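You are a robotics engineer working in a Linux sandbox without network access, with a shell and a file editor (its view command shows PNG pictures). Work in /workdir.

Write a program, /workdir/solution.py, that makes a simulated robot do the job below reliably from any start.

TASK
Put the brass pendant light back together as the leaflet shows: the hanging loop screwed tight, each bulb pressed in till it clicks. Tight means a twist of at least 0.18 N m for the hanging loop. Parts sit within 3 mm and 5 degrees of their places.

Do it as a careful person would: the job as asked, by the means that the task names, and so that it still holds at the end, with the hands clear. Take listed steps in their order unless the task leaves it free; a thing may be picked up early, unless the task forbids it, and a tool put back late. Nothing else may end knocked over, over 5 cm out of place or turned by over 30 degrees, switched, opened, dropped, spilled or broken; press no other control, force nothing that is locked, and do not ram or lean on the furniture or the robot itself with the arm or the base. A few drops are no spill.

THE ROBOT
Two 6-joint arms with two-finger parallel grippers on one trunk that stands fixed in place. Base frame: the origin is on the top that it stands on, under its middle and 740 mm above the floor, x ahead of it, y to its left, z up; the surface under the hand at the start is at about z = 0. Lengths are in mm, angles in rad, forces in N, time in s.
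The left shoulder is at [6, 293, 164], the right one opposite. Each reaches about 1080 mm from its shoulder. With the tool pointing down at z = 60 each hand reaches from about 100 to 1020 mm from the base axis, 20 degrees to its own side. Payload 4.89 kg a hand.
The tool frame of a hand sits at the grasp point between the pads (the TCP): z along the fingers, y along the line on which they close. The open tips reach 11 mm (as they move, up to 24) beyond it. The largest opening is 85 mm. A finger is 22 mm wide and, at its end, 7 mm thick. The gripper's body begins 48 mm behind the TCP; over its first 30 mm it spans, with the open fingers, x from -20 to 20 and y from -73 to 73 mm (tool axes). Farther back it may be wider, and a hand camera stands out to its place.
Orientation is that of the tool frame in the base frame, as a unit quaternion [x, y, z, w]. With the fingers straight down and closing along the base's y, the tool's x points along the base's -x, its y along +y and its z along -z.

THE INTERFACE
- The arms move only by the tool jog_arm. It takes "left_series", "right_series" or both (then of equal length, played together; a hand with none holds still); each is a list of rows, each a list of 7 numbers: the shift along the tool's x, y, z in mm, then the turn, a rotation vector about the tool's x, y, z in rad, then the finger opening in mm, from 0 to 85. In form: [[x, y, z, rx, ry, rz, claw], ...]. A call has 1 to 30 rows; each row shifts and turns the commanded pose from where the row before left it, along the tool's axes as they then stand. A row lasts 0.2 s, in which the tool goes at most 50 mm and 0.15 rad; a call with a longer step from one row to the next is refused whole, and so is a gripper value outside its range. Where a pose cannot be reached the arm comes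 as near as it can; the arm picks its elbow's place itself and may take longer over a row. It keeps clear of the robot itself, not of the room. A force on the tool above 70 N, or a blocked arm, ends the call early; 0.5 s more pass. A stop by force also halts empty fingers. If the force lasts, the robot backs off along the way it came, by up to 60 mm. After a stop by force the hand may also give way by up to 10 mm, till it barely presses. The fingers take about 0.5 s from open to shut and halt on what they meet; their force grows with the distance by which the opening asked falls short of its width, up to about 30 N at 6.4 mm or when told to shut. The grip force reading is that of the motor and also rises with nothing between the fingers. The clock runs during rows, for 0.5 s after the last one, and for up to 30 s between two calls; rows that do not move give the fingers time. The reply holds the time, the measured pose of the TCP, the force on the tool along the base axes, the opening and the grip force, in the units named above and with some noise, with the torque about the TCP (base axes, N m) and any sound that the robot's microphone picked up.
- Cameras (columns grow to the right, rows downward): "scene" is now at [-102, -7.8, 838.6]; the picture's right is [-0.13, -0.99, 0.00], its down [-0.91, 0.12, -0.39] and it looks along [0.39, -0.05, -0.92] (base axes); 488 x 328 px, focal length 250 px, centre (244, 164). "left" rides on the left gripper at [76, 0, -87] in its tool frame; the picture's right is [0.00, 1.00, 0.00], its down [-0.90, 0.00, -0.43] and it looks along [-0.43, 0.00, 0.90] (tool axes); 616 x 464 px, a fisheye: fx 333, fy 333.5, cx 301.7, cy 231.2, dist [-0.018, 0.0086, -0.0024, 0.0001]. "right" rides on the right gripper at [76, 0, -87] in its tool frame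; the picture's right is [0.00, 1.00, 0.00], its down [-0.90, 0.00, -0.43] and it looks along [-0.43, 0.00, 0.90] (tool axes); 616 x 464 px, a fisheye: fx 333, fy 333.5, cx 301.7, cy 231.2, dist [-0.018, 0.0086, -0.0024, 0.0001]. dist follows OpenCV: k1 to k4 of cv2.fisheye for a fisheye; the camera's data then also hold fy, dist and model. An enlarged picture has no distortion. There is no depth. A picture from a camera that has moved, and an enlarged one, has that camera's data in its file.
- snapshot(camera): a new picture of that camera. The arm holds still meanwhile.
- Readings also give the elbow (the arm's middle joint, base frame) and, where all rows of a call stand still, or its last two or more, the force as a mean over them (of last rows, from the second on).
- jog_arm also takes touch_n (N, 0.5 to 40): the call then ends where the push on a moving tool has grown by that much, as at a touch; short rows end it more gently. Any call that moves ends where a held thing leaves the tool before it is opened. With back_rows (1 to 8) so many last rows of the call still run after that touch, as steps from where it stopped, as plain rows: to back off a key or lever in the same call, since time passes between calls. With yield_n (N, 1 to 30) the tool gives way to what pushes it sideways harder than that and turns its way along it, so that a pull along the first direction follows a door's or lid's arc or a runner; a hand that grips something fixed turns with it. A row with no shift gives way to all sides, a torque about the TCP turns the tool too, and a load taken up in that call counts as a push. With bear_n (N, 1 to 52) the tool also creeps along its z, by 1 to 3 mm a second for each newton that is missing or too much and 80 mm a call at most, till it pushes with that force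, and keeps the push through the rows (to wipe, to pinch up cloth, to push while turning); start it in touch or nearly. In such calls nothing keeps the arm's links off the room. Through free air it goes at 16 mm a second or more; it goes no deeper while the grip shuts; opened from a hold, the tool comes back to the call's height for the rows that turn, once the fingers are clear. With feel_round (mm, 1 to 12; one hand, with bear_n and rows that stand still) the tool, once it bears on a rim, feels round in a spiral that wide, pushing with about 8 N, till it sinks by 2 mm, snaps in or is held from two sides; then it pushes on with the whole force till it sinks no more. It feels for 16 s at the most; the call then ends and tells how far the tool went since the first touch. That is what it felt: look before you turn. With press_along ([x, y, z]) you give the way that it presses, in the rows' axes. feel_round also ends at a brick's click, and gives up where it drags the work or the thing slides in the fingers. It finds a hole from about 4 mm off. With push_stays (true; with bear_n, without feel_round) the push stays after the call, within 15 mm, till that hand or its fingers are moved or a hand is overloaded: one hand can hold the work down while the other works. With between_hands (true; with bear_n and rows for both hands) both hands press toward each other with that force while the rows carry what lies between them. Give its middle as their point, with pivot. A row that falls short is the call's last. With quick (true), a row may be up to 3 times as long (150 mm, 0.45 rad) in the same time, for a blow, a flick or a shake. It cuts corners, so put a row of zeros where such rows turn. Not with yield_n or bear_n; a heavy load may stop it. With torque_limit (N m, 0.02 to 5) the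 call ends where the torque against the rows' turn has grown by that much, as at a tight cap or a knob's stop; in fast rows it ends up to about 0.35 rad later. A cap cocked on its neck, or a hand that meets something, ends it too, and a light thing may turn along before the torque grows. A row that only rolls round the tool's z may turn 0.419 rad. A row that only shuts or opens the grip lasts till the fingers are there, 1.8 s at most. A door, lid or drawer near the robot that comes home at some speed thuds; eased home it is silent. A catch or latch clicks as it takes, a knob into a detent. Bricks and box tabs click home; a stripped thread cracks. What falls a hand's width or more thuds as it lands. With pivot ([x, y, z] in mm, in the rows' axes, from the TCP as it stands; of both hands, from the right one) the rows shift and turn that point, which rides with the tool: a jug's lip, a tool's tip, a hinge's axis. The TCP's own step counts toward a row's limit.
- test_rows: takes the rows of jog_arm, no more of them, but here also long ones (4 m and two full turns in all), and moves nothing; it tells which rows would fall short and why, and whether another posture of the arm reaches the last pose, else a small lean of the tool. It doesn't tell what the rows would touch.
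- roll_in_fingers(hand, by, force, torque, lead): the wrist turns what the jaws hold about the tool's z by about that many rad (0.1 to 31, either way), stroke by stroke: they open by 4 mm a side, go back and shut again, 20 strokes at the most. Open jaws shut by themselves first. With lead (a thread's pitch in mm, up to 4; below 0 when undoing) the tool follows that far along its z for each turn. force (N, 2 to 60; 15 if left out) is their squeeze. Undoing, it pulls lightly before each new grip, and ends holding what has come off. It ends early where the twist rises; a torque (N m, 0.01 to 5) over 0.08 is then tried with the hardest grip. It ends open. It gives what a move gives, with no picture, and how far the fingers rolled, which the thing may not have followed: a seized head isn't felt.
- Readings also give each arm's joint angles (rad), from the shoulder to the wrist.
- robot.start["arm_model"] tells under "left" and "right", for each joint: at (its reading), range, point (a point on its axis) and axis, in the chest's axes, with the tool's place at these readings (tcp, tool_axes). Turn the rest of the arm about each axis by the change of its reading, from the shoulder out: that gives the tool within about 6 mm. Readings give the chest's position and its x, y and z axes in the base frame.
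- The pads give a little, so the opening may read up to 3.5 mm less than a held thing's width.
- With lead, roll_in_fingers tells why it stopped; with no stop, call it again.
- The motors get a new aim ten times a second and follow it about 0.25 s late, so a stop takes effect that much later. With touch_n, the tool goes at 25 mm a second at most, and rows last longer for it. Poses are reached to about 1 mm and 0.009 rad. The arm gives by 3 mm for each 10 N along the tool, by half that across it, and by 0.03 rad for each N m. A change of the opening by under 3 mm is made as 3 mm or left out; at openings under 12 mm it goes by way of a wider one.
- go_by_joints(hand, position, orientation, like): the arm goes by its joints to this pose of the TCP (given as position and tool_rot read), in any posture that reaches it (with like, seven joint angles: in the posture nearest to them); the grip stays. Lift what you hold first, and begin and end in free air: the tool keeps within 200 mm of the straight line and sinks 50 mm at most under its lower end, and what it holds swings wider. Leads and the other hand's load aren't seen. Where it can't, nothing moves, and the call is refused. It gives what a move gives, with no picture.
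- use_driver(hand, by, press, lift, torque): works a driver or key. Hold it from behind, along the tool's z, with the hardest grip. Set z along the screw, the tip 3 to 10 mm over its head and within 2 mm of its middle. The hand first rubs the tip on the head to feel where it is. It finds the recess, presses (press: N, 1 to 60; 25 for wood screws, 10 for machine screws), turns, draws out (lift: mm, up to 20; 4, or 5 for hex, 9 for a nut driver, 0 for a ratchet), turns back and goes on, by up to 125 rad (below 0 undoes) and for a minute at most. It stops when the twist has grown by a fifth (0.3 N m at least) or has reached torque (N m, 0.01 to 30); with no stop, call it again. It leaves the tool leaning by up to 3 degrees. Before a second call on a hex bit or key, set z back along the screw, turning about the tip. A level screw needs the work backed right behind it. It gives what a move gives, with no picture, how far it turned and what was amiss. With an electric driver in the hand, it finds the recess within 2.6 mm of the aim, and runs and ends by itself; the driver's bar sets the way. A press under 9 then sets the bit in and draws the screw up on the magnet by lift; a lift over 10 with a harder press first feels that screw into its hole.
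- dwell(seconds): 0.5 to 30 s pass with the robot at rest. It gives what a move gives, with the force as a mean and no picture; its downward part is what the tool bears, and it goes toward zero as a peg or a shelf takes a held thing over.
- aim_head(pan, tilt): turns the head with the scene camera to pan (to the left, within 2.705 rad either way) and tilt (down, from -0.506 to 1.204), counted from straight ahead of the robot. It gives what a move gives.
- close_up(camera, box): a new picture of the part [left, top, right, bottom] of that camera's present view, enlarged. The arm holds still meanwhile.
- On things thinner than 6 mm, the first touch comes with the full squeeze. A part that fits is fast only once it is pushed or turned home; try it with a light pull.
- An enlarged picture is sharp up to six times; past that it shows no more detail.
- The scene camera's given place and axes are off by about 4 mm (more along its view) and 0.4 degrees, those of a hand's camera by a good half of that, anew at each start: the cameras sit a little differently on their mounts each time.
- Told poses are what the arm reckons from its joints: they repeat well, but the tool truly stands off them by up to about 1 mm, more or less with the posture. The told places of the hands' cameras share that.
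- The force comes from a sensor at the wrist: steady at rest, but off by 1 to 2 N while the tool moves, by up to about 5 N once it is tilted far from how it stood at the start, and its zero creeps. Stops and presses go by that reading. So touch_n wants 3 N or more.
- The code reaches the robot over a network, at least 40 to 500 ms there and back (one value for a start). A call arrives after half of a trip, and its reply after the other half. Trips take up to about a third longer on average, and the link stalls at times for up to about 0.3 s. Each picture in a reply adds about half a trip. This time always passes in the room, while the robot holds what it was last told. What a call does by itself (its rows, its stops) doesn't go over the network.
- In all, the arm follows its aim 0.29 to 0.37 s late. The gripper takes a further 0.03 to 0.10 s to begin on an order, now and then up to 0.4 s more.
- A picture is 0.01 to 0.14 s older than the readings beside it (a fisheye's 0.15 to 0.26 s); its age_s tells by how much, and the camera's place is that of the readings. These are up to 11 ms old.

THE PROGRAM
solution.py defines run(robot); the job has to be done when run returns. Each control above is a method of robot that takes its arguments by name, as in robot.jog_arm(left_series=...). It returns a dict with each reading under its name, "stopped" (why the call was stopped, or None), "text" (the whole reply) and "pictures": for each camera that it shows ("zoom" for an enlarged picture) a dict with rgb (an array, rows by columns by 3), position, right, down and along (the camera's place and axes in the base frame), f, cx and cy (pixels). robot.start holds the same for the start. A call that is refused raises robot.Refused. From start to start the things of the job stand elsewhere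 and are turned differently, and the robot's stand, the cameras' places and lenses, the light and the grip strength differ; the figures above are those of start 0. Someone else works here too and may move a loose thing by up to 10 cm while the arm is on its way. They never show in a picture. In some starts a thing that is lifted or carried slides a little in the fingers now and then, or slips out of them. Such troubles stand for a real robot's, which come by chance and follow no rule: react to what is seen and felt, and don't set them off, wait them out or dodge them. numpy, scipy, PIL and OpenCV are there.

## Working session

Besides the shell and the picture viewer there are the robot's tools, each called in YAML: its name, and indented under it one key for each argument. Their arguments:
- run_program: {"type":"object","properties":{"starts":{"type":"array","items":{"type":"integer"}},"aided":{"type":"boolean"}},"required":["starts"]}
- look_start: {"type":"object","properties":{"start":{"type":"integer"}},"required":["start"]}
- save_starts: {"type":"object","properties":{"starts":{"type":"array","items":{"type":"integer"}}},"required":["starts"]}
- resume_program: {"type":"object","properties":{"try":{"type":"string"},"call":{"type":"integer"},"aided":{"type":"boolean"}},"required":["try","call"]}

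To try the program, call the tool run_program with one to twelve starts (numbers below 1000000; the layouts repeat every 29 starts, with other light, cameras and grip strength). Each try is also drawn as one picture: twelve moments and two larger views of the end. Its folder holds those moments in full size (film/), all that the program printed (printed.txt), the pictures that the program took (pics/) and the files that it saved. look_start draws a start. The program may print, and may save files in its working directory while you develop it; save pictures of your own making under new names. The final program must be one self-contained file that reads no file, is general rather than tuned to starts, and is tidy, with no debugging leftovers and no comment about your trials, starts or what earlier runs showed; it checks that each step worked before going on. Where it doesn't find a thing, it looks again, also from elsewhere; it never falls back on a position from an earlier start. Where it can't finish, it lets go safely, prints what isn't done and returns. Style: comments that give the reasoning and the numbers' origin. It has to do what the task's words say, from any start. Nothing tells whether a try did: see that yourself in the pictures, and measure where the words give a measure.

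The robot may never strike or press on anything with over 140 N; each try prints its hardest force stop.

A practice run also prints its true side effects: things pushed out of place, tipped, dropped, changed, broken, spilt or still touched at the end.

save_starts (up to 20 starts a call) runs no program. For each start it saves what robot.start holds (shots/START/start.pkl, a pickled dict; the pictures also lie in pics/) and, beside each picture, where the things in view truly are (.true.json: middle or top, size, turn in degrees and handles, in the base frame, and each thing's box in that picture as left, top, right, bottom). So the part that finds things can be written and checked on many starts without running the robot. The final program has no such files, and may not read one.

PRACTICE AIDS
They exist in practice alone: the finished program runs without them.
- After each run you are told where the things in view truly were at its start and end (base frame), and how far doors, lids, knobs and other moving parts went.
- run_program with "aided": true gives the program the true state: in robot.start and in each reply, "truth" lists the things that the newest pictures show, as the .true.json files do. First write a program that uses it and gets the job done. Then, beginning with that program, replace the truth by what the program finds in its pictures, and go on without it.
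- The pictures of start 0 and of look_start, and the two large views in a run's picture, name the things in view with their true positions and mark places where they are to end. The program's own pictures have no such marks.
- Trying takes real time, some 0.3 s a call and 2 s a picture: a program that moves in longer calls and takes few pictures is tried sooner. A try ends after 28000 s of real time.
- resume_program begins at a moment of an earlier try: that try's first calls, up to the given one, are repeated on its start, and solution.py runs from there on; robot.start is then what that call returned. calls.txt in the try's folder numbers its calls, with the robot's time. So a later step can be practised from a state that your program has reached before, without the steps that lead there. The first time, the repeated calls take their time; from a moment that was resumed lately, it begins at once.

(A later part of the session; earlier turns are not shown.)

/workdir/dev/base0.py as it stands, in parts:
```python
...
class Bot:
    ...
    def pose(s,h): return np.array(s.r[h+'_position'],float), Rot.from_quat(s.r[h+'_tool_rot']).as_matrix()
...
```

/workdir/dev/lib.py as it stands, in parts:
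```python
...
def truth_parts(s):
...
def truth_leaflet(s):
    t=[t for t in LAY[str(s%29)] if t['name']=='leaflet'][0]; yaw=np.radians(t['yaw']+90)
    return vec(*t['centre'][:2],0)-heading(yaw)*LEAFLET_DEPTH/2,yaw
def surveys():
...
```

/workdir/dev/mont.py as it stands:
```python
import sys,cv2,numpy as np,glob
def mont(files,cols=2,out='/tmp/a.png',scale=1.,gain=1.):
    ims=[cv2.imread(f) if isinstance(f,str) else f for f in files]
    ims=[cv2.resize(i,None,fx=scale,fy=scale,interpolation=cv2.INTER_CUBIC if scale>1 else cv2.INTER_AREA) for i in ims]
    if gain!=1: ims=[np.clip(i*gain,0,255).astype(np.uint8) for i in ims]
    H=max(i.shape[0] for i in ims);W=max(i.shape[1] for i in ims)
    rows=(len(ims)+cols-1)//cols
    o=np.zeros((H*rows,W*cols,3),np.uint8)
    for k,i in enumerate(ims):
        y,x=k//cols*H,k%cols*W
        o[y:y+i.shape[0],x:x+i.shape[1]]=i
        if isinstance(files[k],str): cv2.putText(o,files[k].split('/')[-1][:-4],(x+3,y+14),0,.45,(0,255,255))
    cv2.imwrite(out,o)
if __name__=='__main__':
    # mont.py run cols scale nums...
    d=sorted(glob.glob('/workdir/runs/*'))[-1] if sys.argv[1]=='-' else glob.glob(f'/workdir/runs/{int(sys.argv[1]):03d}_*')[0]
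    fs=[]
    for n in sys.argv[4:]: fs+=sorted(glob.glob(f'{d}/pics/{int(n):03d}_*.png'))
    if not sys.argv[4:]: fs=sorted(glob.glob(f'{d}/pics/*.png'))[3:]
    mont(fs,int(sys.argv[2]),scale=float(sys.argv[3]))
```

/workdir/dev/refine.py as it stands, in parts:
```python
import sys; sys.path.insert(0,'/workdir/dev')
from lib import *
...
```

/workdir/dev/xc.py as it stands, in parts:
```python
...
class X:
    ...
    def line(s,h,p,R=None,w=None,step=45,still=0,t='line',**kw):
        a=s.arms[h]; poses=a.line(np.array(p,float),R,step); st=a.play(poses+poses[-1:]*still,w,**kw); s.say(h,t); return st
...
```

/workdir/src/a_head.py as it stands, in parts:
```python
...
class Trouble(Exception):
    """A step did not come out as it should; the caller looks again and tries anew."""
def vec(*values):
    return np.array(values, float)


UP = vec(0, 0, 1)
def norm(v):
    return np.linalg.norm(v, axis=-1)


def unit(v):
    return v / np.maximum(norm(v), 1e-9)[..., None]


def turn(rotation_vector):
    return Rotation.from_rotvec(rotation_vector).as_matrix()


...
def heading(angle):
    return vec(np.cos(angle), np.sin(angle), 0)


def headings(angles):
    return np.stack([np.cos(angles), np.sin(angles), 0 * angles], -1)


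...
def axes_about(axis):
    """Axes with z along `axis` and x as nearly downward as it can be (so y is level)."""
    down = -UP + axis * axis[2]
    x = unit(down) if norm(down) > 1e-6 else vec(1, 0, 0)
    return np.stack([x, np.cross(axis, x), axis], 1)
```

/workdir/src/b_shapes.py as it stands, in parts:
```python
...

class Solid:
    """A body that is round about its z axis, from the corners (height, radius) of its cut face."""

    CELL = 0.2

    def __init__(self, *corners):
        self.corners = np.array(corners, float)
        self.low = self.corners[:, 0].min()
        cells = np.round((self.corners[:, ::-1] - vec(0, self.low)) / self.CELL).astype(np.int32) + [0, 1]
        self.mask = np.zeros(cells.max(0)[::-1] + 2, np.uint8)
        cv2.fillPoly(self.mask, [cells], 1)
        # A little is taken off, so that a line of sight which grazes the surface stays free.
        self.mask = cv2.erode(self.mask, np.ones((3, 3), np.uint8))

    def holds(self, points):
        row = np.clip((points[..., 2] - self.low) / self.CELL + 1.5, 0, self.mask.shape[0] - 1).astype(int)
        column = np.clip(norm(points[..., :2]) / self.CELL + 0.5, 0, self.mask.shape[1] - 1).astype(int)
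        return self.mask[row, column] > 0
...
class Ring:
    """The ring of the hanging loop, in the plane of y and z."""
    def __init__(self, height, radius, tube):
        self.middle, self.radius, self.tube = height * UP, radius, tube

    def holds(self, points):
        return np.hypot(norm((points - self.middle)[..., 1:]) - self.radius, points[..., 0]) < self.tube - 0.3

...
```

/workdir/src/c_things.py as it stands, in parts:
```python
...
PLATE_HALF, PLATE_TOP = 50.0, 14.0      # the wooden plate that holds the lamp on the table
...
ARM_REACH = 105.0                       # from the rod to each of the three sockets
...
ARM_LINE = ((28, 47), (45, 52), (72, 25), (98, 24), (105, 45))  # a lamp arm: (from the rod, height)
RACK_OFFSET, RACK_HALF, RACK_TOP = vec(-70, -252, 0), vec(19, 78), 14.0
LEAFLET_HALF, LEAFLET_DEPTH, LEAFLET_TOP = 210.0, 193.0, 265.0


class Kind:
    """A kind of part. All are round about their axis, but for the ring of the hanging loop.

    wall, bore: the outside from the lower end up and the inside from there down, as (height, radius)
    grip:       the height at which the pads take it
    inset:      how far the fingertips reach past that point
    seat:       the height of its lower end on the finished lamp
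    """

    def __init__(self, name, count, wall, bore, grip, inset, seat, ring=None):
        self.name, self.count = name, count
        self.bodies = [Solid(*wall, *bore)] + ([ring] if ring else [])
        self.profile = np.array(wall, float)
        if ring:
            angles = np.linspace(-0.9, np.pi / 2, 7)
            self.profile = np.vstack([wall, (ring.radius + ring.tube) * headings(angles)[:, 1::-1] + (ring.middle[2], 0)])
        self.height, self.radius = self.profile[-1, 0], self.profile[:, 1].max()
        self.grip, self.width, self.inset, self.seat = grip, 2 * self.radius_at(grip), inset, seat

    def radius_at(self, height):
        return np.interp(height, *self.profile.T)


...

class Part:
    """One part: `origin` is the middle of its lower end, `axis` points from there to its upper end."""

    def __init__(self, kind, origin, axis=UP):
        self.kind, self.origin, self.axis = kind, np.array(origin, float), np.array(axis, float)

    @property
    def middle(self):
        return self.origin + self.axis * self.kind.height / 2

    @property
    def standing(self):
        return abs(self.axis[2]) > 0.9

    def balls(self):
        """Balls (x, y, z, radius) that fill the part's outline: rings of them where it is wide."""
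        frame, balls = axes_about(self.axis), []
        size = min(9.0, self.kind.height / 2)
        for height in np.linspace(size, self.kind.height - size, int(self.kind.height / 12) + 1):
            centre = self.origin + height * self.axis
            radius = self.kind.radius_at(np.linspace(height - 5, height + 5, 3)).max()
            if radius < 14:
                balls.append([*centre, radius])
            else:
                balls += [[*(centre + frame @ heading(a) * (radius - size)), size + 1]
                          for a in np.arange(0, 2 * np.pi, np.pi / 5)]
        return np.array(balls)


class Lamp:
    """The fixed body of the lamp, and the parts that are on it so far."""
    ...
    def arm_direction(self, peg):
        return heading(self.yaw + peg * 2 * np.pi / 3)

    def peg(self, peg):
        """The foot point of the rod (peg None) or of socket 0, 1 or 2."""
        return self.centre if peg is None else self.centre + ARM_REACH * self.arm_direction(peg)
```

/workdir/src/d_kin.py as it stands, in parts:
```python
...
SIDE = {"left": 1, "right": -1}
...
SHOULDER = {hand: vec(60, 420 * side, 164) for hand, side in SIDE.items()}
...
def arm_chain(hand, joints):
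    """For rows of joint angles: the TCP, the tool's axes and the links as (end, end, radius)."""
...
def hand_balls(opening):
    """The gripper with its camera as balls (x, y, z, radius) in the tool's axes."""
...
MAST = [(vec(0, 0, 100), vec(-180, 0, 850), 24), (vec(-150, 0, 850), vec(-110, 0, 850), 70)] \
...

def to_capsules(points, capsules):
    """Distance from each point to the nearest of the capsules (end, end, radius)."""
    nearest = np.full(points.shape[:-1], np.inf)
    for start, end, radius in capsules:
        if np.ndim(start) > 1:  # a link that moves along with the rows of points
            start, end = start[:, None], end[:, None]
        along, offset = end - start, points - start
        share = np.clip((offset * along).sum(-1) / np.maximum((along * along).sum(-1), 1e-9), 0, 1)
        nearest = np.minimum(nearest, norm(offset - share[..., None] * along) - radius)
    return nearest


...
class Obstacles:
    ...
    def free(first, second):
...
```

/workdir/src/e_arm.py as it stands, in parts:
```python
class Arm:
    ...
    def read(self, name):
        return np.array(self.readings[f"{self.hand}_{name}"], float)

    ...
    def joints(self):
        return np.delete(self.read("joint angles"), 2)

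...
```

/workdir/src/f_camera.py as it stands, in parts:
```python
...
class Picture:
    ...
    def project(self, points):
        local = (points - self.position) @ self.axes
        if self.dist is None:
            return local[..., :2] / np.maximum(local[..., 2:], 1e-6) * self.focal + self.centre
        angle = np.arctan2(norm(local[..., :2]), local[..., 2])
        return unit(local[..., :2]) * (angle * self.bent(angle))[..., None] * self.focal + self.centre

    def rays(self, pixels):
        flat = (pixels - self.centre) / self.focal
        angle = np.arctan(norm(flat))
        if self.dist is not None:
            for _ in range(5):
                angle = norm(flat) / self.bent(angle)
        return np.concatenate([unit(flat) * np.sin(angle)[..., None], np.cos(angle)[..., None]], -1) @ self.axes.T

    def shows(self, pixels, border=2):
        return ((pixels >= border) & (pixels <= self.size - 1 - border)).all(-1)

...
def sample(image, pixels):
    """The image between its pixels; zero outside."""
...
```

View /tmp/a.png

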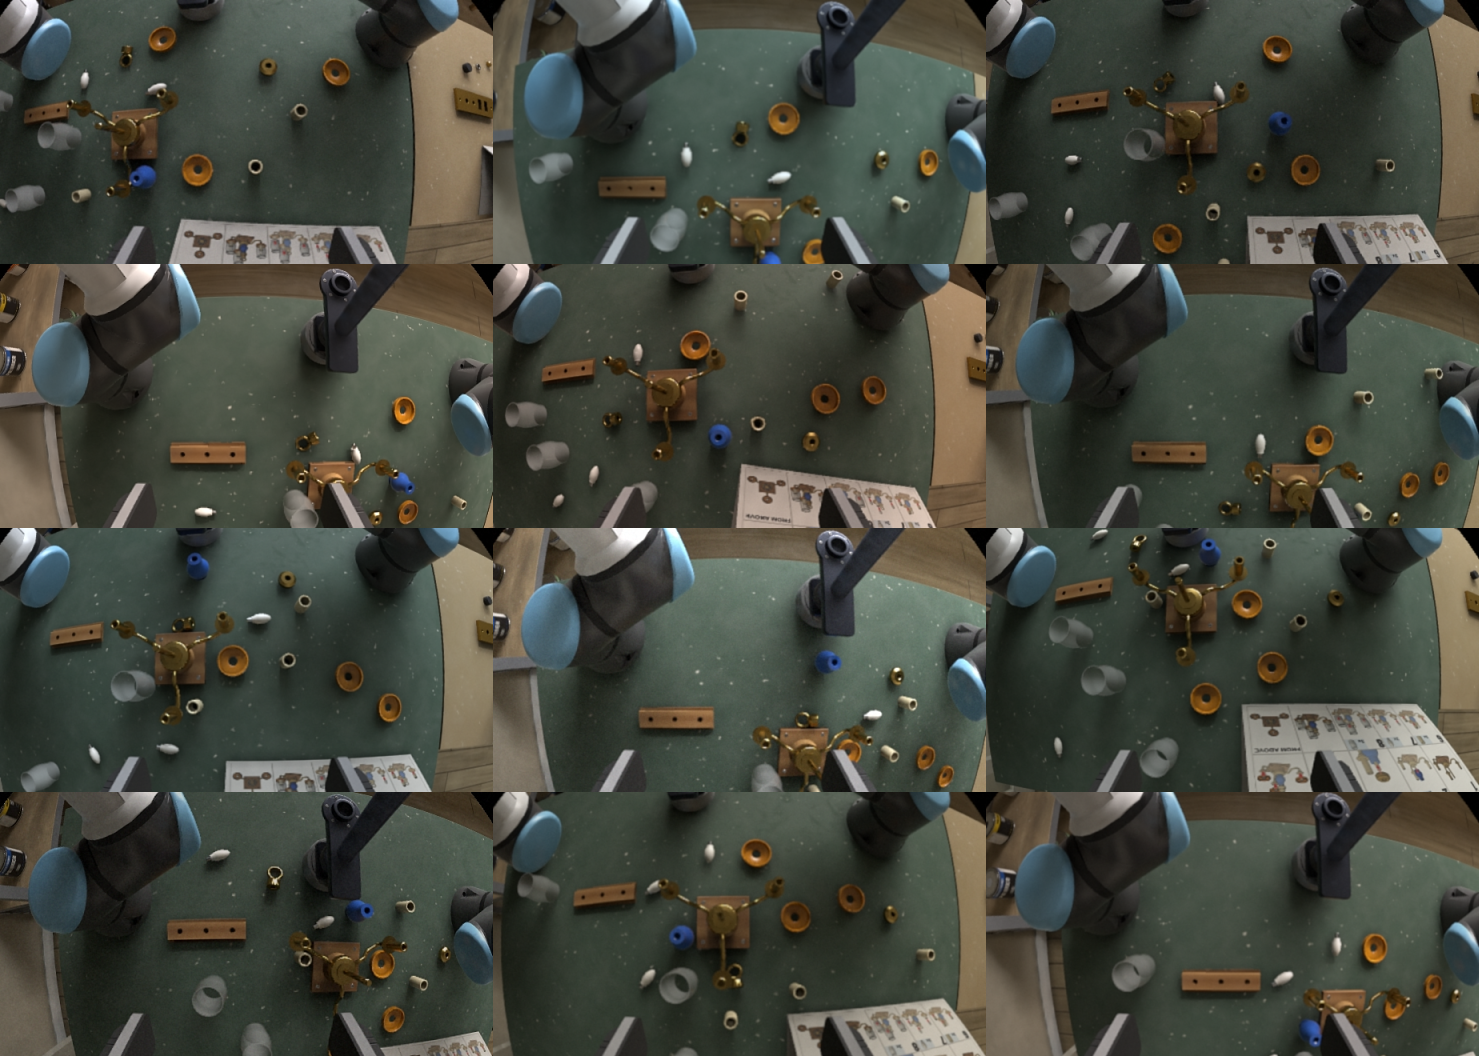

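```bash
cd /workdir; cp -r src /tmp/src_bak1; python3 - <<'E'
p='src/b_shapes.py'; s=open(p).read()
s=s.replace('''class Solid:
    """A body that''','''CIRCLE = headings(np.arange(24) * np.pi / 12)
WIRE_GAP = 1.5  # bodies are painted as closed wires that lie this far apart


class Solid:
    """A body that''')
s=s.replace('''        self.mask = cv2.erode(self.mask, np.ones((3, 3), np.uint8))
''','''        self.mask = cv2.erode(self.mask, np.ones((3, 3), np.uint8))
        self.wires = np.array([height * UP + max(radius - WIRE_GAP / 2, 0) * CIRCLE
                               for start, end in zip(self.corners, np.roll(self.corners, -1, 0))
                               for height, radius in np.linspace(start, end, int(norm(end - start) / WIRE_GAP) + 1, False)])
''')
s=s.replace('''        self.middle, self.radius, self.tube = height * UP, radius, tube
''','''        self.middle, self.radius, self.tube = height * UP, radius, tube
        self.wires = np.array([self.middle + vec(x, 0, 0) + (radius + out) * CIRCLE[:, [2, 0, 1]]
                               for x, out, _ in (tube - WIRE_GAP / 2) * CIRCLE[::2]])
''')
open(p,'w').write(s)
p='src/c_things.py'; s=open(p).read()
s=s.replace('''        self.profile = np.array(wall, float)
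''','''        self.wires = np.vstack([body.wires for body in self.bodies])
        self.profile = np.array(wall, float)
''')
s=s.replace('''    def balls(self):''','''    def wires(self):
        return self.origin + self.kind.wires @ axes_about(self.axis).T

    def balls(self):''')
open(p,'w').write(s)
E
cat > dev/c1.py <<'E'
import sys; sys.path.insert(0,'/workdir/dev')
from lib import *
def paint(mask,pic,wires,grow=0):
    px=pic.project(wires); per=pic.focal[0]/norm(wires[0,0]-pic.position)
    cv2.polylines(mask,list(np.round(np.clip(px,-2000,2000)*16).astype(np.int32)),True,1,max(1,round((WIRE_GAP+2*grow)*per)),cv2.LINE_8,4); return mask
def tint(pic):
    log=np.log(cv2.GaussianBlur(pic.rgb,(0,0),.7)+6)
    small=cv2.resize(log,None,fx=.25,fy=.25,interpolation=cv2.INTER_AREA)
    r=small[...,0]-small[...,1]; b=small[...,2]-small[...,1]
    return log,small,r,b
rows={}
for s,v in surveys():
    parts=truth_parts(s); line=[]
    for h,r,pic in v:
        log,small,rr,bb=tint(pic)
        ray=pic.rays(np.stack(np.meshgrid(np.arange(154)*4+1.5,np.arange(116)*4+1.5),-1)); g=pic.position+ray*(pic.position[2]/-np.minimum(ray[...,2],-1e-3))[...,None]
        m=(g[...,0]>130)&(g[...,0]<420)&(abs(g[...,1])<450); m[70:]=0
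        t=np.median(small[m],0); line.append(f'{t[1]:.1f}/{t[0]-t[1]:.2f}/{t[2]-t[1]:.2f}')
        for p in parts:
            c=pic.project(p.middle)
            if not(20<c[0]<596 and 20<c[1]<260): continue
            k=paint(np.zeros((464,616),np.uint8),pic,p.wires()); k=cv2.erode(k,np.ones((3,3)))
            x,y=int(c[0]),int(c[1]); w=log[max(y-45,0):y+45,max(x-45,0):x+45].reshape(-1,3); w=w[abs(w[:,0]-w[:,1]-t[0]+t[1])<.12]
            if k.sum()<10 or len(w)<2000: continue
            t2=np.median(w,0); d=log[k>0]-t2
            rows.setdefault(p.kind.name,[]).append(np.c_[d[:,1],d[:,0]-d[:,1],d[:,2]-d[:,1]][np.random.randint(len(d),size=60)])
            d=w-t2; rows.setdefault('table',[]).append(np.c_[d[:,1],d[:,0]-d[:,1],d[:,2]-d[:,1]][np.random.randint(len(d),size=10)])
    print(s,*line)
ims=[]
for n,r in rows.items():
    r=np.vstack(r); print(n,len(r)); print(np.percentile(r,[5,25,50,75,95],axis=0).T)
    for a,b,ra,rb in ((1,2,(-1.5,1.5),(-2,1.5)),(0,2,(-1.5,2),(-2,1.5))):
        H=np.histogram2d(r[:,b],r[:,a],(140,120),(rb,ra))[0][::-1]; im=cv2.resize((255*(H/H.max())**.4).astype(np.uint8),None,fx=1.5,fy=1.5); im=cv2.cvtColor(im,cv2.COLOR_GRAY2BGR)
        for z in (-1,0,1):
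            x=int((z-ra[0])/(ra[1]-ra[0])*180); y=int((rb[1]-z)/(rb[1]-rb[0])*210); im[:,x,2]=160; im[y,:,2]=160
        cv2.putText(im,n[-8:]+' RG'[a and 1 or 2],(2,12),0,.4,(0,255,255)); ims.append(im)
mont(ims[::2]+ims[1::2],8)
E
python3 dev/c1.py
```

```text
0 4.2/-0.12/-0.14 4.3/-0.12/-0.19 4.2/-0.09/-0.20 4.3/-0.09/-0.20 4.3/-0.08/-0.18 4.4/-0.13/-0.15 4.4/-0.09/-0.17 4.4/-0.11/-0.14
1 4.4/-0.15/-0.17 4.1/-0.10/-0.16 4.1/-0.12/-0.15 4.1/-0.11/-0.18 4.1/-0.10/-0.14 4.3/-0.16/-0.18 4.2/-0.14/-0.23 4.3/-0.13/-0.17
2 4.5/-0.10/-0.17 4.2/-0.11/-0.18 4.2/-0.07/-0.20 4.2/-0.09/-0.20 4.2/-0.07/-0.18 4.5/-0.11/-0.17 4.6/-0.14/-0.15 4.5/-0.10/-0.16
3 4.5/-0.17/-0.11 4.2/-0.12/-0.15 4.1/-0.11/-0.16 4.1/-0.14/-0.16 4.0/-0.09/-0.14 4.4/-0.15/-0.14 4.4/-0.16/-0.15 4.3/-0.13/-0.12
4 4.4/-0.11/-0.14 4.2/-0.11/-0.13 4.2/-0.08/-0.12 4.2/-0.08/-0.14 4.2/-0.11/-0.15 4.3/-0.14/-0.13 4.4/-0.15/-0.13 4.4/-0.16/-0.13
5 4.2/-0.14/-0.13 4.3/-0.09/-0.15 4.3/-0.07/-0.14 4.2/-0.09/-0.16 4.3/-0.10/-0.18 4.2/-0.14/-0.13 4.2/-0.13/-0.15 4.3/-0.12/-0.16
6 4.3/-0.09/-0.17 4.2/-0.17/-0.14 4.2/-0.15/-0.14 4.1/-0.15/-0.16 4.2/-0.18/-0.16 4.2/-0.11/-0.15 4.3/-0.13/-0.15 4.4/-0.14/-0.14
7 4.3/-0.06/-0.17 4.2/-0.10/-0.16 4.0/-0.09/-0.16 4.0/-0.09/-0.17 4.1/-0.11/-0.17 4.3/-0.03/-0.18 4.3/-0.05/-0.19 4.4/-0.07/-0.20
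8 4.5/-0.12/-0.13 4.3/-0.09/-0.17 4.3/-0.07/-0.16 4.3/-0.09/-0.17 4.3/-0.11/-0.19 4.3/-0.10/-0.13 4.3/-0.12/-0.15 4.4/-0.12/-0.16
9 4.2/-0.11/-0.17 4.3/-0.01/-0.21 4.1/-0.01/-0.19 4.2/-0.02/-0.20 4.2/-0.03/-0.22 4.2/-0.09/-0.18 4.2/-0.10/-0.18 4.3/-0.11/-0.20
10 4.5/-0.12/-0.14 4.3/-0.13/-0.13 4.2/-0.11/-0.13 4.2/-0.13/-0.15 4.3/-0.16/-0.14 4.5/-0.09/-0.15 4.4/-0.10/-0.16 4.5/-0.10/-0.16
12 4.3/-0.11/-0.14 4.0/-0.10/-0.16 4.0/-0.07/-0.16 4.0/-0.09/-0.18 4.1/-0.12/-0.17 4.3/-0.10/-0.14 4.2/-0.11/-0.15 4.3/-0.12/-0.15
13 4.2/-0.10/-0.17 4.2/-0.12/-0.18 4.1/-0.11/-0.17 4.1/-0.12/-0.19 4.1/-0.10/-0.23 4.1/-0.09/-0.16 4.1/-0.11/-0.18 4.1/-0.10/-0.19
14 4.3/-0.09/-0.16 4.2/-0.08/-0.22 4.2/-0.05/-0.21 4.1/-0.07/-0.21 4.2/-0.09/-0.22 4.2/-0.05/-0.16 4.3/-0.08/-0.17 4.3/-0.08/-0.18
15 4.3/-0.10/-0.17 4.4/-0.12/-0.16 4.3/-0.11/-0.15 4.3/-0.11/-0.17 4.4/-0.13/-0.18 4.4/-0.10/-0.17 4.3/-0.11/-0.18 4.3/-0.12/-0.19
30 4.3/-0.07/-0.18 4.1/-0.14/-0.14 4.1/-0.14/-0.13 4.1/-0.15/-0.14 4.2/-0.14/-0.17 4.2/-0.06/-0.17 4.3/-0.08/-0.19 4.2/-0.04/-0.22
frosted glass shade 11280
[[-0.14  0.02  0.25  0.5   0.72]
 [ 0.03  0.07  0.1   0.12  0.15]
 [-0.02  0.01  0.06  0.1   0.12]]
table 11500
[[-0.44 -0.12  0.    0.09  0.31]
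 [-0.03 -0.01 -0.    0.02  0.1 ]
 [-0.06 -0.01 -0.    0.01  0.06]]
amber glass dish 15540
[[-0.65 -0.31 -0.01  0.23  0.44]
 [ 0.41  0.52  0.56  0.59  0.67]
 [-1.27 -0.97 -0.79 -0.61 -0.36]]
candle sleeve 14460
[[-0.89 -0.26  0.09  0.48  0.87]
 [ 0.16  0.19  0.2   0.23  0.28]
 [-0.34 -0.17 -0.11 -0.06 -0.02]]
blue glass column 5340
[[-0.89 -0.55 -0.22  0.12  0.42]
 [-0.43 -0.33 -0.25 -0.16  0.01]
 [ 0.28  0.52  0.63  0.71  0.78]]
candle bulb 12540
[[-0.24  0.28  0.66  0.91  1.14]
 [ 0.11  0.15  0.16  0.17  0.21]
 [-0.07  0.04  0.07  0.09  0.11]]
hanging loop 4920
[[-0.77 -0.42 -0.2   0.09  0.85]
 [ 0.16  0.24  0.29  0.34  0.42]
 [-0.78 -0.58 -0.45 -0.31 -0.07]]
brass collar 4920
[[-0.86 -0.33 -0.07  0.12  0.66]
 [ 0.18  0.28  0.32  0.35  0.4 ]
 [-0.69 -0.55 -0.48 -0.39 -0.14]]
```

View /tmp/a.png

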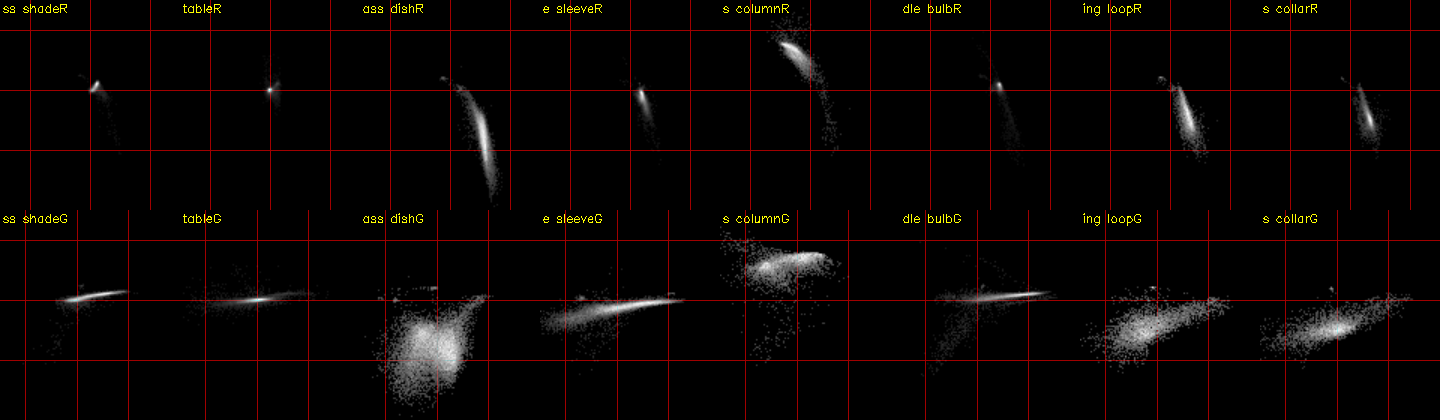

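```bash
cd /workdir; python3 - <<'E'
p='src/c_things.py'; s=open(p).read()
a=s.index('class Kind:'); b=s.index('class Part:')
s=s[:a]+'''class Colour:
    """A range of colours, as (lightness, red against green, blue against green).

    They are logarithms and are taken against the green table close by, which cancels the light and
    the camera's colour cast. The range runs from a colour in shadow to the same in full light.
    """

    def __init__(self, dark, bright, spread):
        self.dark, self.bright, self.spread = (np.array(v, np.float32) for v in (dark, bright, spread))

    def match(self, tint):
        """1 within the range, falling to 0.5 at `spread` from it."""
        lit = np.clip((tint[..., :1] - self.dark[0]) / (self.bright[0] - self.dark[0]), 0, 1)
        off = (((tint - self.dark - lit * (self.bright - self.dark)) / self.spread) ** 2).sum(-1)
        return 1 / (1 + off * off * off)


GREEN = Colour((-0.8, 0, -0.01), (0.2, 0, 0), (0.4, 0.05, 0.06))
BLUE = Colour((-0.8, -0.2, 0.5), (0.4, -0.25, 0.7), (0.6, 0.35, 0.35))
BRASS = Colour((-0.7, 0.3, -0.55), (0.9, 0.27, -0.25), (0.5, 0.15, 0.28))
AMBER = Colour((-0.6, 0.57, -0.9), (0.4, 0.57, -0.75), (0.5, 0.17, 0.6))
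IVORY = Colour((-0.9, 0.22, -0.25), (1.0, 0.18, -0.03), (0.4, 0.09, 0.1))
WHITE = Colour((0.3, 0.16, 0.05), (1.3, 0.16, 0.1), (0.35, 0.07, 0.08))
FROSTED = Colour((0.05, 0.085, 0.03), (0.75, 0.13, 0.12), (0.3, 0.055, 0.07))
BRASS_OR_WOOD = Colour((-0.7, 0.4, -0.55), (0.9, 0.38, -0.3), (0.5, 0.26, 0.35))
UPRIGHT, UPSIDE_DOWN = np.pi / 2, -np.pi / 2


class Kind:
    """A kind of part. All are round about their axis, but for the ring of the hanging loop.

    wall, bore: the outside from the lower end up and the inside from there down, as (height, radius)
    rests:      how it can rest on the table, as the rise of its axis; the first is the usual one
    grip:       the height at which the pads take it
    inset:      how far the fingertips reach past that point
    seat:       the height of its lower end on the finished lamp
    """

    def __init__(self, name, count, colour, wall, bore, rests, grip, inset, seat, ring=None):
        self.name, self.count, self.colour, self.rests = name, count, colour, rests
        self.bodies = [Solid(*wall, *bore)] + ([ring] if ring else [])
        self.wires = np.vstack([body.wires for body in self.bodies])
        self.profile = np.array(wall, float)
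        if ring:
            angles = np.linspace(-0.9, np.pi / 2, 7)
            self.profile = np.vstack([wall, (ring.radius + ring.tube) * headings(angles)[:, 1::-1] + (ring.middle[2], 0)])
        self.height, self.radius = self.profile[-1, 0], self.profile[:, 1].max()
        self.grip, self.width, self.inset, self.seat = grip, 2 * self.radius_at(grip), inset, seat

    def radius_at(self, height):
        return np.interp(height, *self.profile.T)

    def resting(self, place, rise, yaw=0.0):
        """A part of this kind on the table, with its middle over `place`."""
        axis = heading(yaw) * np.cos(rise) + UP * np.sin(rise)
        part = Part(self, vec(*place[:2], 0) - axis * self.height / 2, axis)
        part.origin[2] -= part.wires()[..., 2].min() - WIRE_GAP / 2 * np.cos(rise)
        return part


COLUMN = Kind("blue glass column", 1, BLUE,
              [(0, 16), (5.5, 16), (7.8, 12.7), (14, 18.9), (22, 21.9), (32, 21.9), (42.5, 17.6), (51, 13), (70, 13)],
              [(70, 6.7), (68.8, 5.5), (1.2, 5.5), (0, 6.7)], (UPRIGHT, 0, UPSIDE_DOWN), grip=62, inset=8, seat=62)
COLLAR = Kind("brass collar", 1, BRASS, [(0, 13), (5, 18), (15, 18), (20, 13)],
              [(20, 6.7), (18.8, 5.5), (1.2, 5.5), (0, 6.7)], (UPRIGHT, 0), grip=10, inset=7, seat=132)
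LOOP = Kind("hanging loop", 1, BRASS, [(0, 12), (1, 12.9), (14, 12.9), (17, 10)], [(17, 0), (12, 0), (12, 5.9), (0, 5.9)],
            (-0.3, UPRIGHT), grip=9, inset=6, seat=152, ring=Ring(30.8, 12.7, 2.95))
DISH = Kind("amber glass dish", 3, AMBER, [(0, 27.2), (2.15, 29.4), (14.2, 29.4)],
            [(14.2, 26.85), (5.45, 25.35), (4.1, 8.95), (0, 8.95)], (UPRIGHT, 0, UPSIDE_DOWN), grip=8, inset=6, seat=66)
SLEEVE = Kind("candle sleeve", 3, IVORY, [(0, 12.2), (44.5, 12.2)], [(44.5, 9.9), (43.5, 8.95), (1, 8.95), (0, 9.9)],
              (UPRIGHT, 0), grip=34, inset=10, seat=70.5)
BULB = Kind("candle bulb", 3, WHITE,
            [(0, 3.6), (9.5, 3.6), (9.55, 6.55), (13.15, 6.55), (20.15, 9.55), (33.05, 9.55), (44.25, 5), (47.15, 0.1)],
            [(47.15, 0), (0, 0)], (0,), grip=27, inset=8, seat=106.7)
SHADE = Kind("frosted glass shade", 3, FROSTED,
             [(0, 24.5), (13.8, 24.5), (38.9, 28.85), (58.4, 28.85), (87.3, 24.05), (99.8, 25.85)],
             [(99.8, 23.55), (87.3, 21.75), (58.4, 26.55), (38.9, 26.55), (13.8, 22.2), (0, 22.2)],
             (UPRIGHT, 0, UPSIDE_DOWN), grip=63, inset=14, seat=70.5)
LEAFLET_ORDER = (COLUMN, COLLAR, LOOP, DISH, SLEEVE, BULB, SHADE)


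'''+s[b:]
s=s.replace('''        return self.centre if peg is None else self.centre + ARM_REACH * self.arm_direction(peg)
''','''        return self.centre if peg is None else self.centre + ARM_REACH * self.arm_direction(peg)

    @property
    def rack(self):
        return self.centre + turn(self.yaw * UP) @ RACK_OFFSET

    def wires(self):
        wires = [self.centre + HUB.wires, self.centre + box_wires(PLATE_HALF, PLATE_TOP) @ turn(self.yaw * UP).T]
        for peg in range(3):
            line = [self.centre + reach * self.arm_direction(peg) + height * UP for reach, height in ARM_LINE]
            wires += [self.peg(peg) + SOCKET.wires]
            wires += [np.linspace(start, end, 20)[:, None] + 3.5 * CIRCLE for start, end in zip(line, line[1:])]
        return np.vstack(wires)
''')
s=s.replace('''LEAFLET_HALF,''','''HUB = Solid((14, 0), (14, 26), (53, 26), (57, 16), (62, 16), (62, 5), (159, 5), (160, 4), (160, 0))
SOCKET = Solid((45, 0), (45, 8.5), (62.9, 8.5), (62.9, 16.9), (66, 16.9), (66, 8.5), (115, 8.5), (116, 7.5),
               (116, 5.75), (115.1, 4.86), (105, 4.86), (105, 0))
LEAFLET_HALF,''',1)
open(p,'w').write(s)
p='src/b_shapes.py'; s=open(p).read()
s=s.replace('''class Solid:
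''','''def box_wires(half, top):
    """The top and the sides of a box that stands on the table."""
    square = np.clip(2 * CIRCLE, -1, 1)
    half = np.broadcast_to(half, 2)
    return np.array([square * (*np.maximum(half - inset, 0), 0) + top * UP for inset in np.arange(0, half.min() + 1, WIRE_GAP)]
                    + [square * (*half, 0) + height * UP for height in np.arange(0, top, WIRE_GAP)])


class Solid:
''',1)
open(p,'w').write(s)
E
cat > src/g_find.py <<'E'
# ----------------------------------------------------------------------------------------------
# Finding things: their shapes are matched to their colours, in several pictures at once
# ----------------------------------------------------------------------------------------------

CELL = 4.0
TABLE_GRID = np.stack([*np.meshgrid(np.arange(-130, 740, CELL), np.arange(-780, 780, CELL), indexing="ij")], -1)


def tint_of(picture):
    """The picture's colours against those of the table close by, and where the table shows."""
    red, green, blue = cv2.split(np.log(cv2.GaussianBlur(picture.rgb, (0, 0), 0.8) + 6))
    tint = np.dstack([green, red - green, blue - green])
    small = cv2.resize(tint, None, fx=1 / 8, fy=1 / 8, interpolation=cv2.INTER_AREA)
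    # The table's green is the commonest colour among those that light and cameras can make of it.
    greens = small[(abs(small[..., 1:] - (-0.11, -0.17)) < 0.115).all(-1)]
    if len(greens) < 20:
        raise Trouble("the table is not in the picture")
    table = np.median(greens, 0)
    for blur, tolerance in ((12, 0.07), (5, 0.045)):
        weight = (norm((small - table)[..., 1:]) < tolerance).astype(np.float32)[..., None]
        table = (cv2.GaussianBlur(small * weight, (0, 0), blur) + 0.01 * table) \
            / (cv2.GaussianBlur(weight, (0, 0), blur)[..., None] + 0.01)
    return tint - cv2.resize(table.astype(np.float32), tint.shape[1::-1], interpolation=cv2.INTER_LINEAR)


class View:
    """A picture sorted by colour. `free` marks where it shows the table, or unknown things on it."""

    def __init__(self, picture, robot_balls):
        self.picture, self.tint, self.matches = picture, tint_of(picture), {}
        self.free = np.ones(self.tint.shape[:2], np.uint8)
        ahead = robot_balls[(robot_balls[:, :3] - picture.position) @ picture.axes[:, 2] > 10]
        for pixel, ball in zip(picture.project(ahead[:, :3]), ahead):
            # A lens draws a ball up to a fifth wider near its edge.
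            radius = 1.2 * ball[3] * self.scale(ball[:3]) + 3
            cv2.circle(self.free, np.clip(pixel, -9999, 9999).astype(int).tolist(), int(radius), 0, -1)
        table = cv2.erode((self.match(GREEN) * self.free > 0.5).astype(np.uint8), np.ones((7, 7), np.uint8))
        _, patches, sizes, _ = cv2.connectedComponentsWithStats(table)
        wide = (sizes[:, cv2.CC_STAT_AREA] > 0.1 * sizes[1:, cv2.CC_STAT_AREA].max(initial=0))[patches] & (table > 0)
        if wide.any():
            cv2.fillConvexPoly(table, cv2.convexHull(cv2.findNonZero(wide.astype(np.uint8))), 2)
        self.uncovered = self.free.copy()
        self.free[table < 2] = 0

    def match(self, colour):
        if colour not in self.matches:
            self.matches[colour] = colour.match(self.tint)
        return self.matches[colour]

    def scale(self, point):
        """Pixels for each mm at this point."""
        return self.picture.focal[0] / norm(point - self.picture.position)

    def paint(self, wires, grow=0.0):
        """The pixels of a body, grown by so many mm."""
        mask = np.zeros_like(self.free)
        wires = wires[((wires - self.picture.position) @ self.picture.axes[:, 2] > 10).all(1)]
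        if len(wires):
            pixels = np.clip(self.picture.project(wires), -9999, 9999)
            thickness = max(1, round((WIRE_GAP + 2 * grow) * self.scale(wires.mean((0, 1)))))
            cv2.polylines(mask, list(np.round(16 * pixels).astype(np.int32)), True, 1, thickness, cv2.LINE_8, 4)
        return mask

    def cover(self, wires, grow=2.0):
        self.free[self.paint(wires, grow) > 0] = 0

    def cover_fixtures(self, lamp, leaflet):
        self.cover(lamp.wires())
        self.cover(lamp.rack + box_wires(RACK_HALF, RACK_TOP) @ turn(lamp.yaw * UP).T, 4)
        if leaflet:
            edge, yaw = leaflet
            shares = np.linspace(0, 1, 40)[:, None, None]
            slices = np.clip(2 * CIRCLE, -1, 1) * ((1 - shares) * vec(LEAFLET_DEPTH / 2, 0, 0) + vec(0, LEAFLET_HALF, 0))
            slices += vec(LEAFLET_DEPTH / 2, 0, 0) + shares * vec(LEAFLET_DEPTH / 2, 0, LEAFLET_TOP)
            self.cover(edge + slices @ turn(yaw * UP).T, 7)


def patches_of(views, colour, height, size, count):
    """The places on the table where most of a colour shows at this height, the strongest first."""
    places = np.dstack([TABLE_GRID, np.full(TABLE_GRID.shape[:2], height)])
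    total = sum(sample(np.dstack([view.match(colour) * view.free, view.free.astype(np.float32)]), view.picture.project(places))
                for view in views)
    total = cv2.GaussianBlur(total, (0, 0), size / CELL)
    share = total[..., 0] / (total[..., 1] + 0.3)
    peaks = (share >= cv2.dilate(share, np.ones((5, 5), np.uint8))) & (share > 0.08)
    return places[peaks][np.argsort(-share[peaks])[:count]]


def shape_scores(views, colour, wires, shifts):
    """For each shift of a body: the share of its pixels that have the colour, less that of a band round it."""
    middle, sums = wires.mean((0, 1)), np.zeros((2, len(shifts), 2))
    for view in views:
        centre, scale = view.picture.project(middle), view.scale(middle)
        if not view.picture.shows(centre, -25 * scale):
            continue
        body = view.paint(wires)
        band = cv2.dilate(body, np.ones((2 * int(2.5 + 3 * scale) + 1,) * 2, np.uint8)) - cv2.dilate(body, np.ones((3, 3), np.uint8))
        layers = view.layers(colour)
        moves = view.picture.project(middle + shifts) - centre
        for total, mask in zip(sums, (body, band)):
            if mask.any():
                pixels = cv2.findNonZero(mask)[:, 0]
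                some = pixels[np.linspace(0, len(pixels) - 1, 150).astype(int)]
                # A view counts by the area that it shows of the body, so near and clear ones count most.
                total += sample(layers, some + moves[:, None]).mean(1) * np.sqrt(len(pixels)) / 25
    inside, outside = sums[..., 0] / (sums[..., 1] + 0.2)
    return inside - outside


def square(reach, step):
    steps = np.arange(-reach, reach + step / 2, step)
    return np.array([(x, y, 0) for x in steps for y in steps])


def best_pose(views, colour, wires_at, place, yaws, reach):
    """Searches round `place` and over the yaws for a body's best match. Returns (score, place, yaw)."""
    step, yaw_step = reach / 4, yaws[1] - yaws[0] if len(yaws) > 1 else 0
    while True:
        shifts = square(4 * step, step)
        scores = np.array([shape_scores(views, colour, wires_at(place, yaw), shifts) for yaw in yaws])
        which, where = np.unravel_index(scores.argmax(), scores.shape)
        place, yaw = place + shifts[where], yaws[which]
        if step < 1:
            return scores.max(), place, yaw
        step, yaw_step = step / 2.6, yaw_step / 2.6
        yaws = yaw + yaw_step * np.arange(-2, 3) if yaw_step else yaws


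def find_lamp(views):
    found = [best_pose(views, BRASS_OR_WOOD, lambda at, yaw: Lamp(at, yaw).wires(), place, np.arange(-6, 6) * np.pi / 36, 20)
             for place in patches_of(views, BRASS_OR_WOOD, 30, 28, 2)]
    score, place, yaw = max(found, key=lambda pose: pose[0], default=(0, None, None))
    print('lamp',[round(f[0],2) for f in found])
    return Lamp(place, yaw) if score > 0.4 else None


def find_leaflet(views):
    """The middle of the leaflet's lower edge and the yaw of its back: white within its edges, none outside."""
    slope = unit(vec(LEAFLET_DEPTH, 0, LEAFLET_TOP))

    def marks(inset):
        low = [max(inset, 0) * slope + vec(min(inset, 0), y, 0) for y in np.linspace(-190, 190, 16)]
        return np.array(low + [up * slope + vec(0, side * (LEAFLET_HALF - inset), 0) for side in (-1, 1) for up in range(20, 170, 20)])

    def score(pose, inset):
        edge, yaw = pose
        points = edge[:, None, None] + np.stack([marks(inset), marks(-inset)]) @ turn(yaw * UP).T
        total = sum(sample(np.dstack([view.match(WHITE) * view.uncovered, view.uncovered.astype(np.float32)]),
                           view.picture.project(points)).sum(2) for view in views)
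        return (total[..., 0] / (total[..., 1] + 10)) @ vec(1, -1)

    places = np.pad(TABLE_GRID[100::6, ::6].reshape(-1, 2), ((0, 0), (0, 1)))
    yaws, inset = np.arange(-3, 4) * 0.12, 20
    for _ in range(4):
        scores = np.array([score((places, yaw), inset) for yaw in yaws])
        which, where = np.unravel_index(scores.argmax(), scores.shape)
        edge, yaw = places[where], yaws[which]
        places, yaws, inset = edge + square(1.5 * inset, inset / 3), yaw + (yaws - yaws[3]) / 2.5, max(inset / 2, 4)
    print('leaflet',round(scores.max(),2))
    return (edge, yaw) if scores.max() > 0.3 else None


def find_parts(views, wanted, every_rest):
    """Finds loose parts, up to the count wanted of each kind. The best matches go first and cover their pixels."""
    found = []
    for kinds in ((COLUMN,), (DISH,), (SHADE,), (SLEEVE,), (BULB,), (COLLAR, LOOP)):
        candidates = []
        for kind in (kind for kind in kinds if wanted[kind]):
            for rise in kind.rests[:2 if every_rest else 1]:
                height = kind.resting(UP, rise).middle[2]
                yaws = np.arange(16) * np.pi / 8 if abs(rise) < 1 or kind is LOOP else [0.0]
                for place in patches_of(views, kind.colour, height, 0.5 * kind.radius, wanted[kind] + 3):
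                    score, place, yaw = best_pose(views, kind.colour, lambda at, yaw: kind.resting(at, rise, yaw).wires(),
                                                  place, yaws, 6 + 0.6 * kind.radius)
                    candidates.append((score, kind.resting(place, rise, yaw)))
        found.append(sorted(candidates, key=lambda pair: -pair[0]))
        for score, part in found[-1][:sum(wanted[k] for k in kinds)]:
            if len(kinds) == 1:
                for view in views:
                    view.cover(part.wires())
    return found
E
python3 - <<'E'
p='/workdir/src/g_find.py'; s=open(p).read()
s=s.replace('''    def scale(self, point):''','''    def layers(self, colour):
        if (colour, 0) not in self.matches:
            self.matches[colour, 0] = np.dstack([self.match(colour) * self.free, self.free.astype(np.float32)])
        return self.matches[colour, 0]

    def scale(self, point):''').replace('''        self.free[self.paint(wires, grow) > 0] = 0
''','''        self.free[self.paint(wires, grow) > 0] = 0
        self.matches = {k: v for k, v in self.matches.items() if not isinstance(k, tuple)}
''')
open(p,'w').write(s)
p='/workdir/src/d_kin.py'; s=open(p).read()
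s=s.replace('''def to_capsules(''','''def robot_balls(joints, openings):
    """The whole robot as balls (x, y, z, radius), from each hand's joint angles and opening."""
    capsules, balls = MAST + [(0 * UP, 80 * UP, 53)], []
    for hand in SIDE:
        position, axes, links = arm_chain(hand, joints[hand])
        capsules = capsules + [(start[0], end[0], radius) for start, end, radius in links]
        balls += [[*(position[0] + axes[0] @ ball[:3]), ball[3]] for ball in hand_balls(openings[hand])[:-1]]
        balls += [[*(SHOULDER[hand] * (1, 1, 0) + 60 * out + 17 * UP), 20] for out in CIRCLE]
    balls += [[*point, radius] for start, end, radius in capsules
              for point in np.linspace(start, end, int(2 * norm(end - start) / radius) + 2)]
    return np.array(balls)


def to_capsules(''',1)
open(p,'w').write(s)
E
cat > dev/c2.py <<'E'
import sys; sys.path.insert(0,'/workdir/dev')
from lib import *
def mkviews(v):
    return [View(pic,robot_balls({g:np.delete(r[g+'_joint angles'],2) for g in SIDE},{g:85 for g in SIDE})) for h,r,pic in v]
def show(views,col=None):
    ims=[]
    for w in views:
        im=np.clip(w.picture.rgb[:,:,::-1]*1.3,0,255); im[w.free==0]*=vec(.5,.5,1)
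        if col: im=im*.5+(w.match(col)*w.free)[...,None]*128
        ims.append(im[:340].astype(np.uint8))
    mont(ims,3,scale=.8)
if __name__=='__main__':
  for s,v in surveys():
    if sys.argv[1:] and str(s) not in sys.argv[1:]: continue
    t=time.time(); views=mkviews(v); t1=time.time(); lamp=find_lamp(views); t2=time.time(); lf=find_leaflet(views); t3=time.time(); T=truth_leaflet(s)
    print('start',s,'lamp',lamp.centre[:2],round(lamp.yaw,3),'leaflet err',(lf[0]-T[0])[:2],round(lf[1]-T[1],3))
    for w in views: w.cover_fixtures(lamp,lf)
    F=find_parts(views,{k:k.count for k in LEAFLET_ORDER},False); TP=truth_parts(s)
    for c in F:
        o=[]
        for sc,p in c[:7]:
            q=min(TP,key=lambda q:norm(q.middle-p.middle)+20*(q.kind is not p.kind)); d=norm((q.middle-p.middle)[:2])
            o.append(f"{sc:.2f}"+(f"({d:.1f}"+('' if p.standing else f",{np.arccos(min(1,p.axis@q.axis)):.2f}")+")" if q.kind is p.kind and d<12 else '')+(p.kind.name[8] if p.kind.colour is BRASS else ''))
        print('   ',c[0][1].kind.name[-6:],*o)
    print('   time',np.diff([t,t1,t2,t3,time.time()]))
  show(views)
E
python3 dev/c2.py 4 13
```

```text
lamp [np.float64(0.76), np.float64(0.28)]
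leaflet 0.54
start 4 lamp [ 299.48 -129.92] 0.0 leaflet err [-1.47 -3.22] -0.0
    column 0.78(4.2)
    s dish 0.82(1.0) 0.78(1.9) 0.75(0.7)
     shade 0.84(2.1) 0.78(1.2) 0.74(1.5) 0.15 0.13 0.09
    sleeve 0.85(3.0) 0.82(1.2) 0.77(1.4) 0.12 0.10 0.09
    e bulb 0.84(4.1,0.00) 0.77(2.0,0.06) 0.76(3.6,0.06) 0.23 0.17 0.15
    collar 0.73(1.5)l 0.64(1.5,0.02)l 0.58l 0.41l 0.17l 0.15l 0.14l
   time [0.47 2.56 1.67 8.65]
lamp [np.float64(0.74), np.float64(0.26)]
leaflet 0.59
start 13 lamp [199.48  19.74] 0.0 leaflet err [-0.33 -0.17] 0.008
    column 0.79(2.4)
    s dish 0.83(0.4) 0.83(0.8) 0.77(1.1)
     shade 0.83(0.6) 0.78(1.6) 0.77(1.0) 0.12 0.12 0.11
    sleeve 0.79(0.7) 0.78(0.5) 0.70(2.0) 0.25 0.25 0.15
    e bulb 0.89(0.2,0.01) 0.77(3.1,0.06) 0.75(3.0,0.11) 0.13 0.12 0.11
    collar 0.76(1.0)l 0.60(0.7,0.03)l 0.58l 0.47l
   time [0.36 2.46 1.34 6.56]
```

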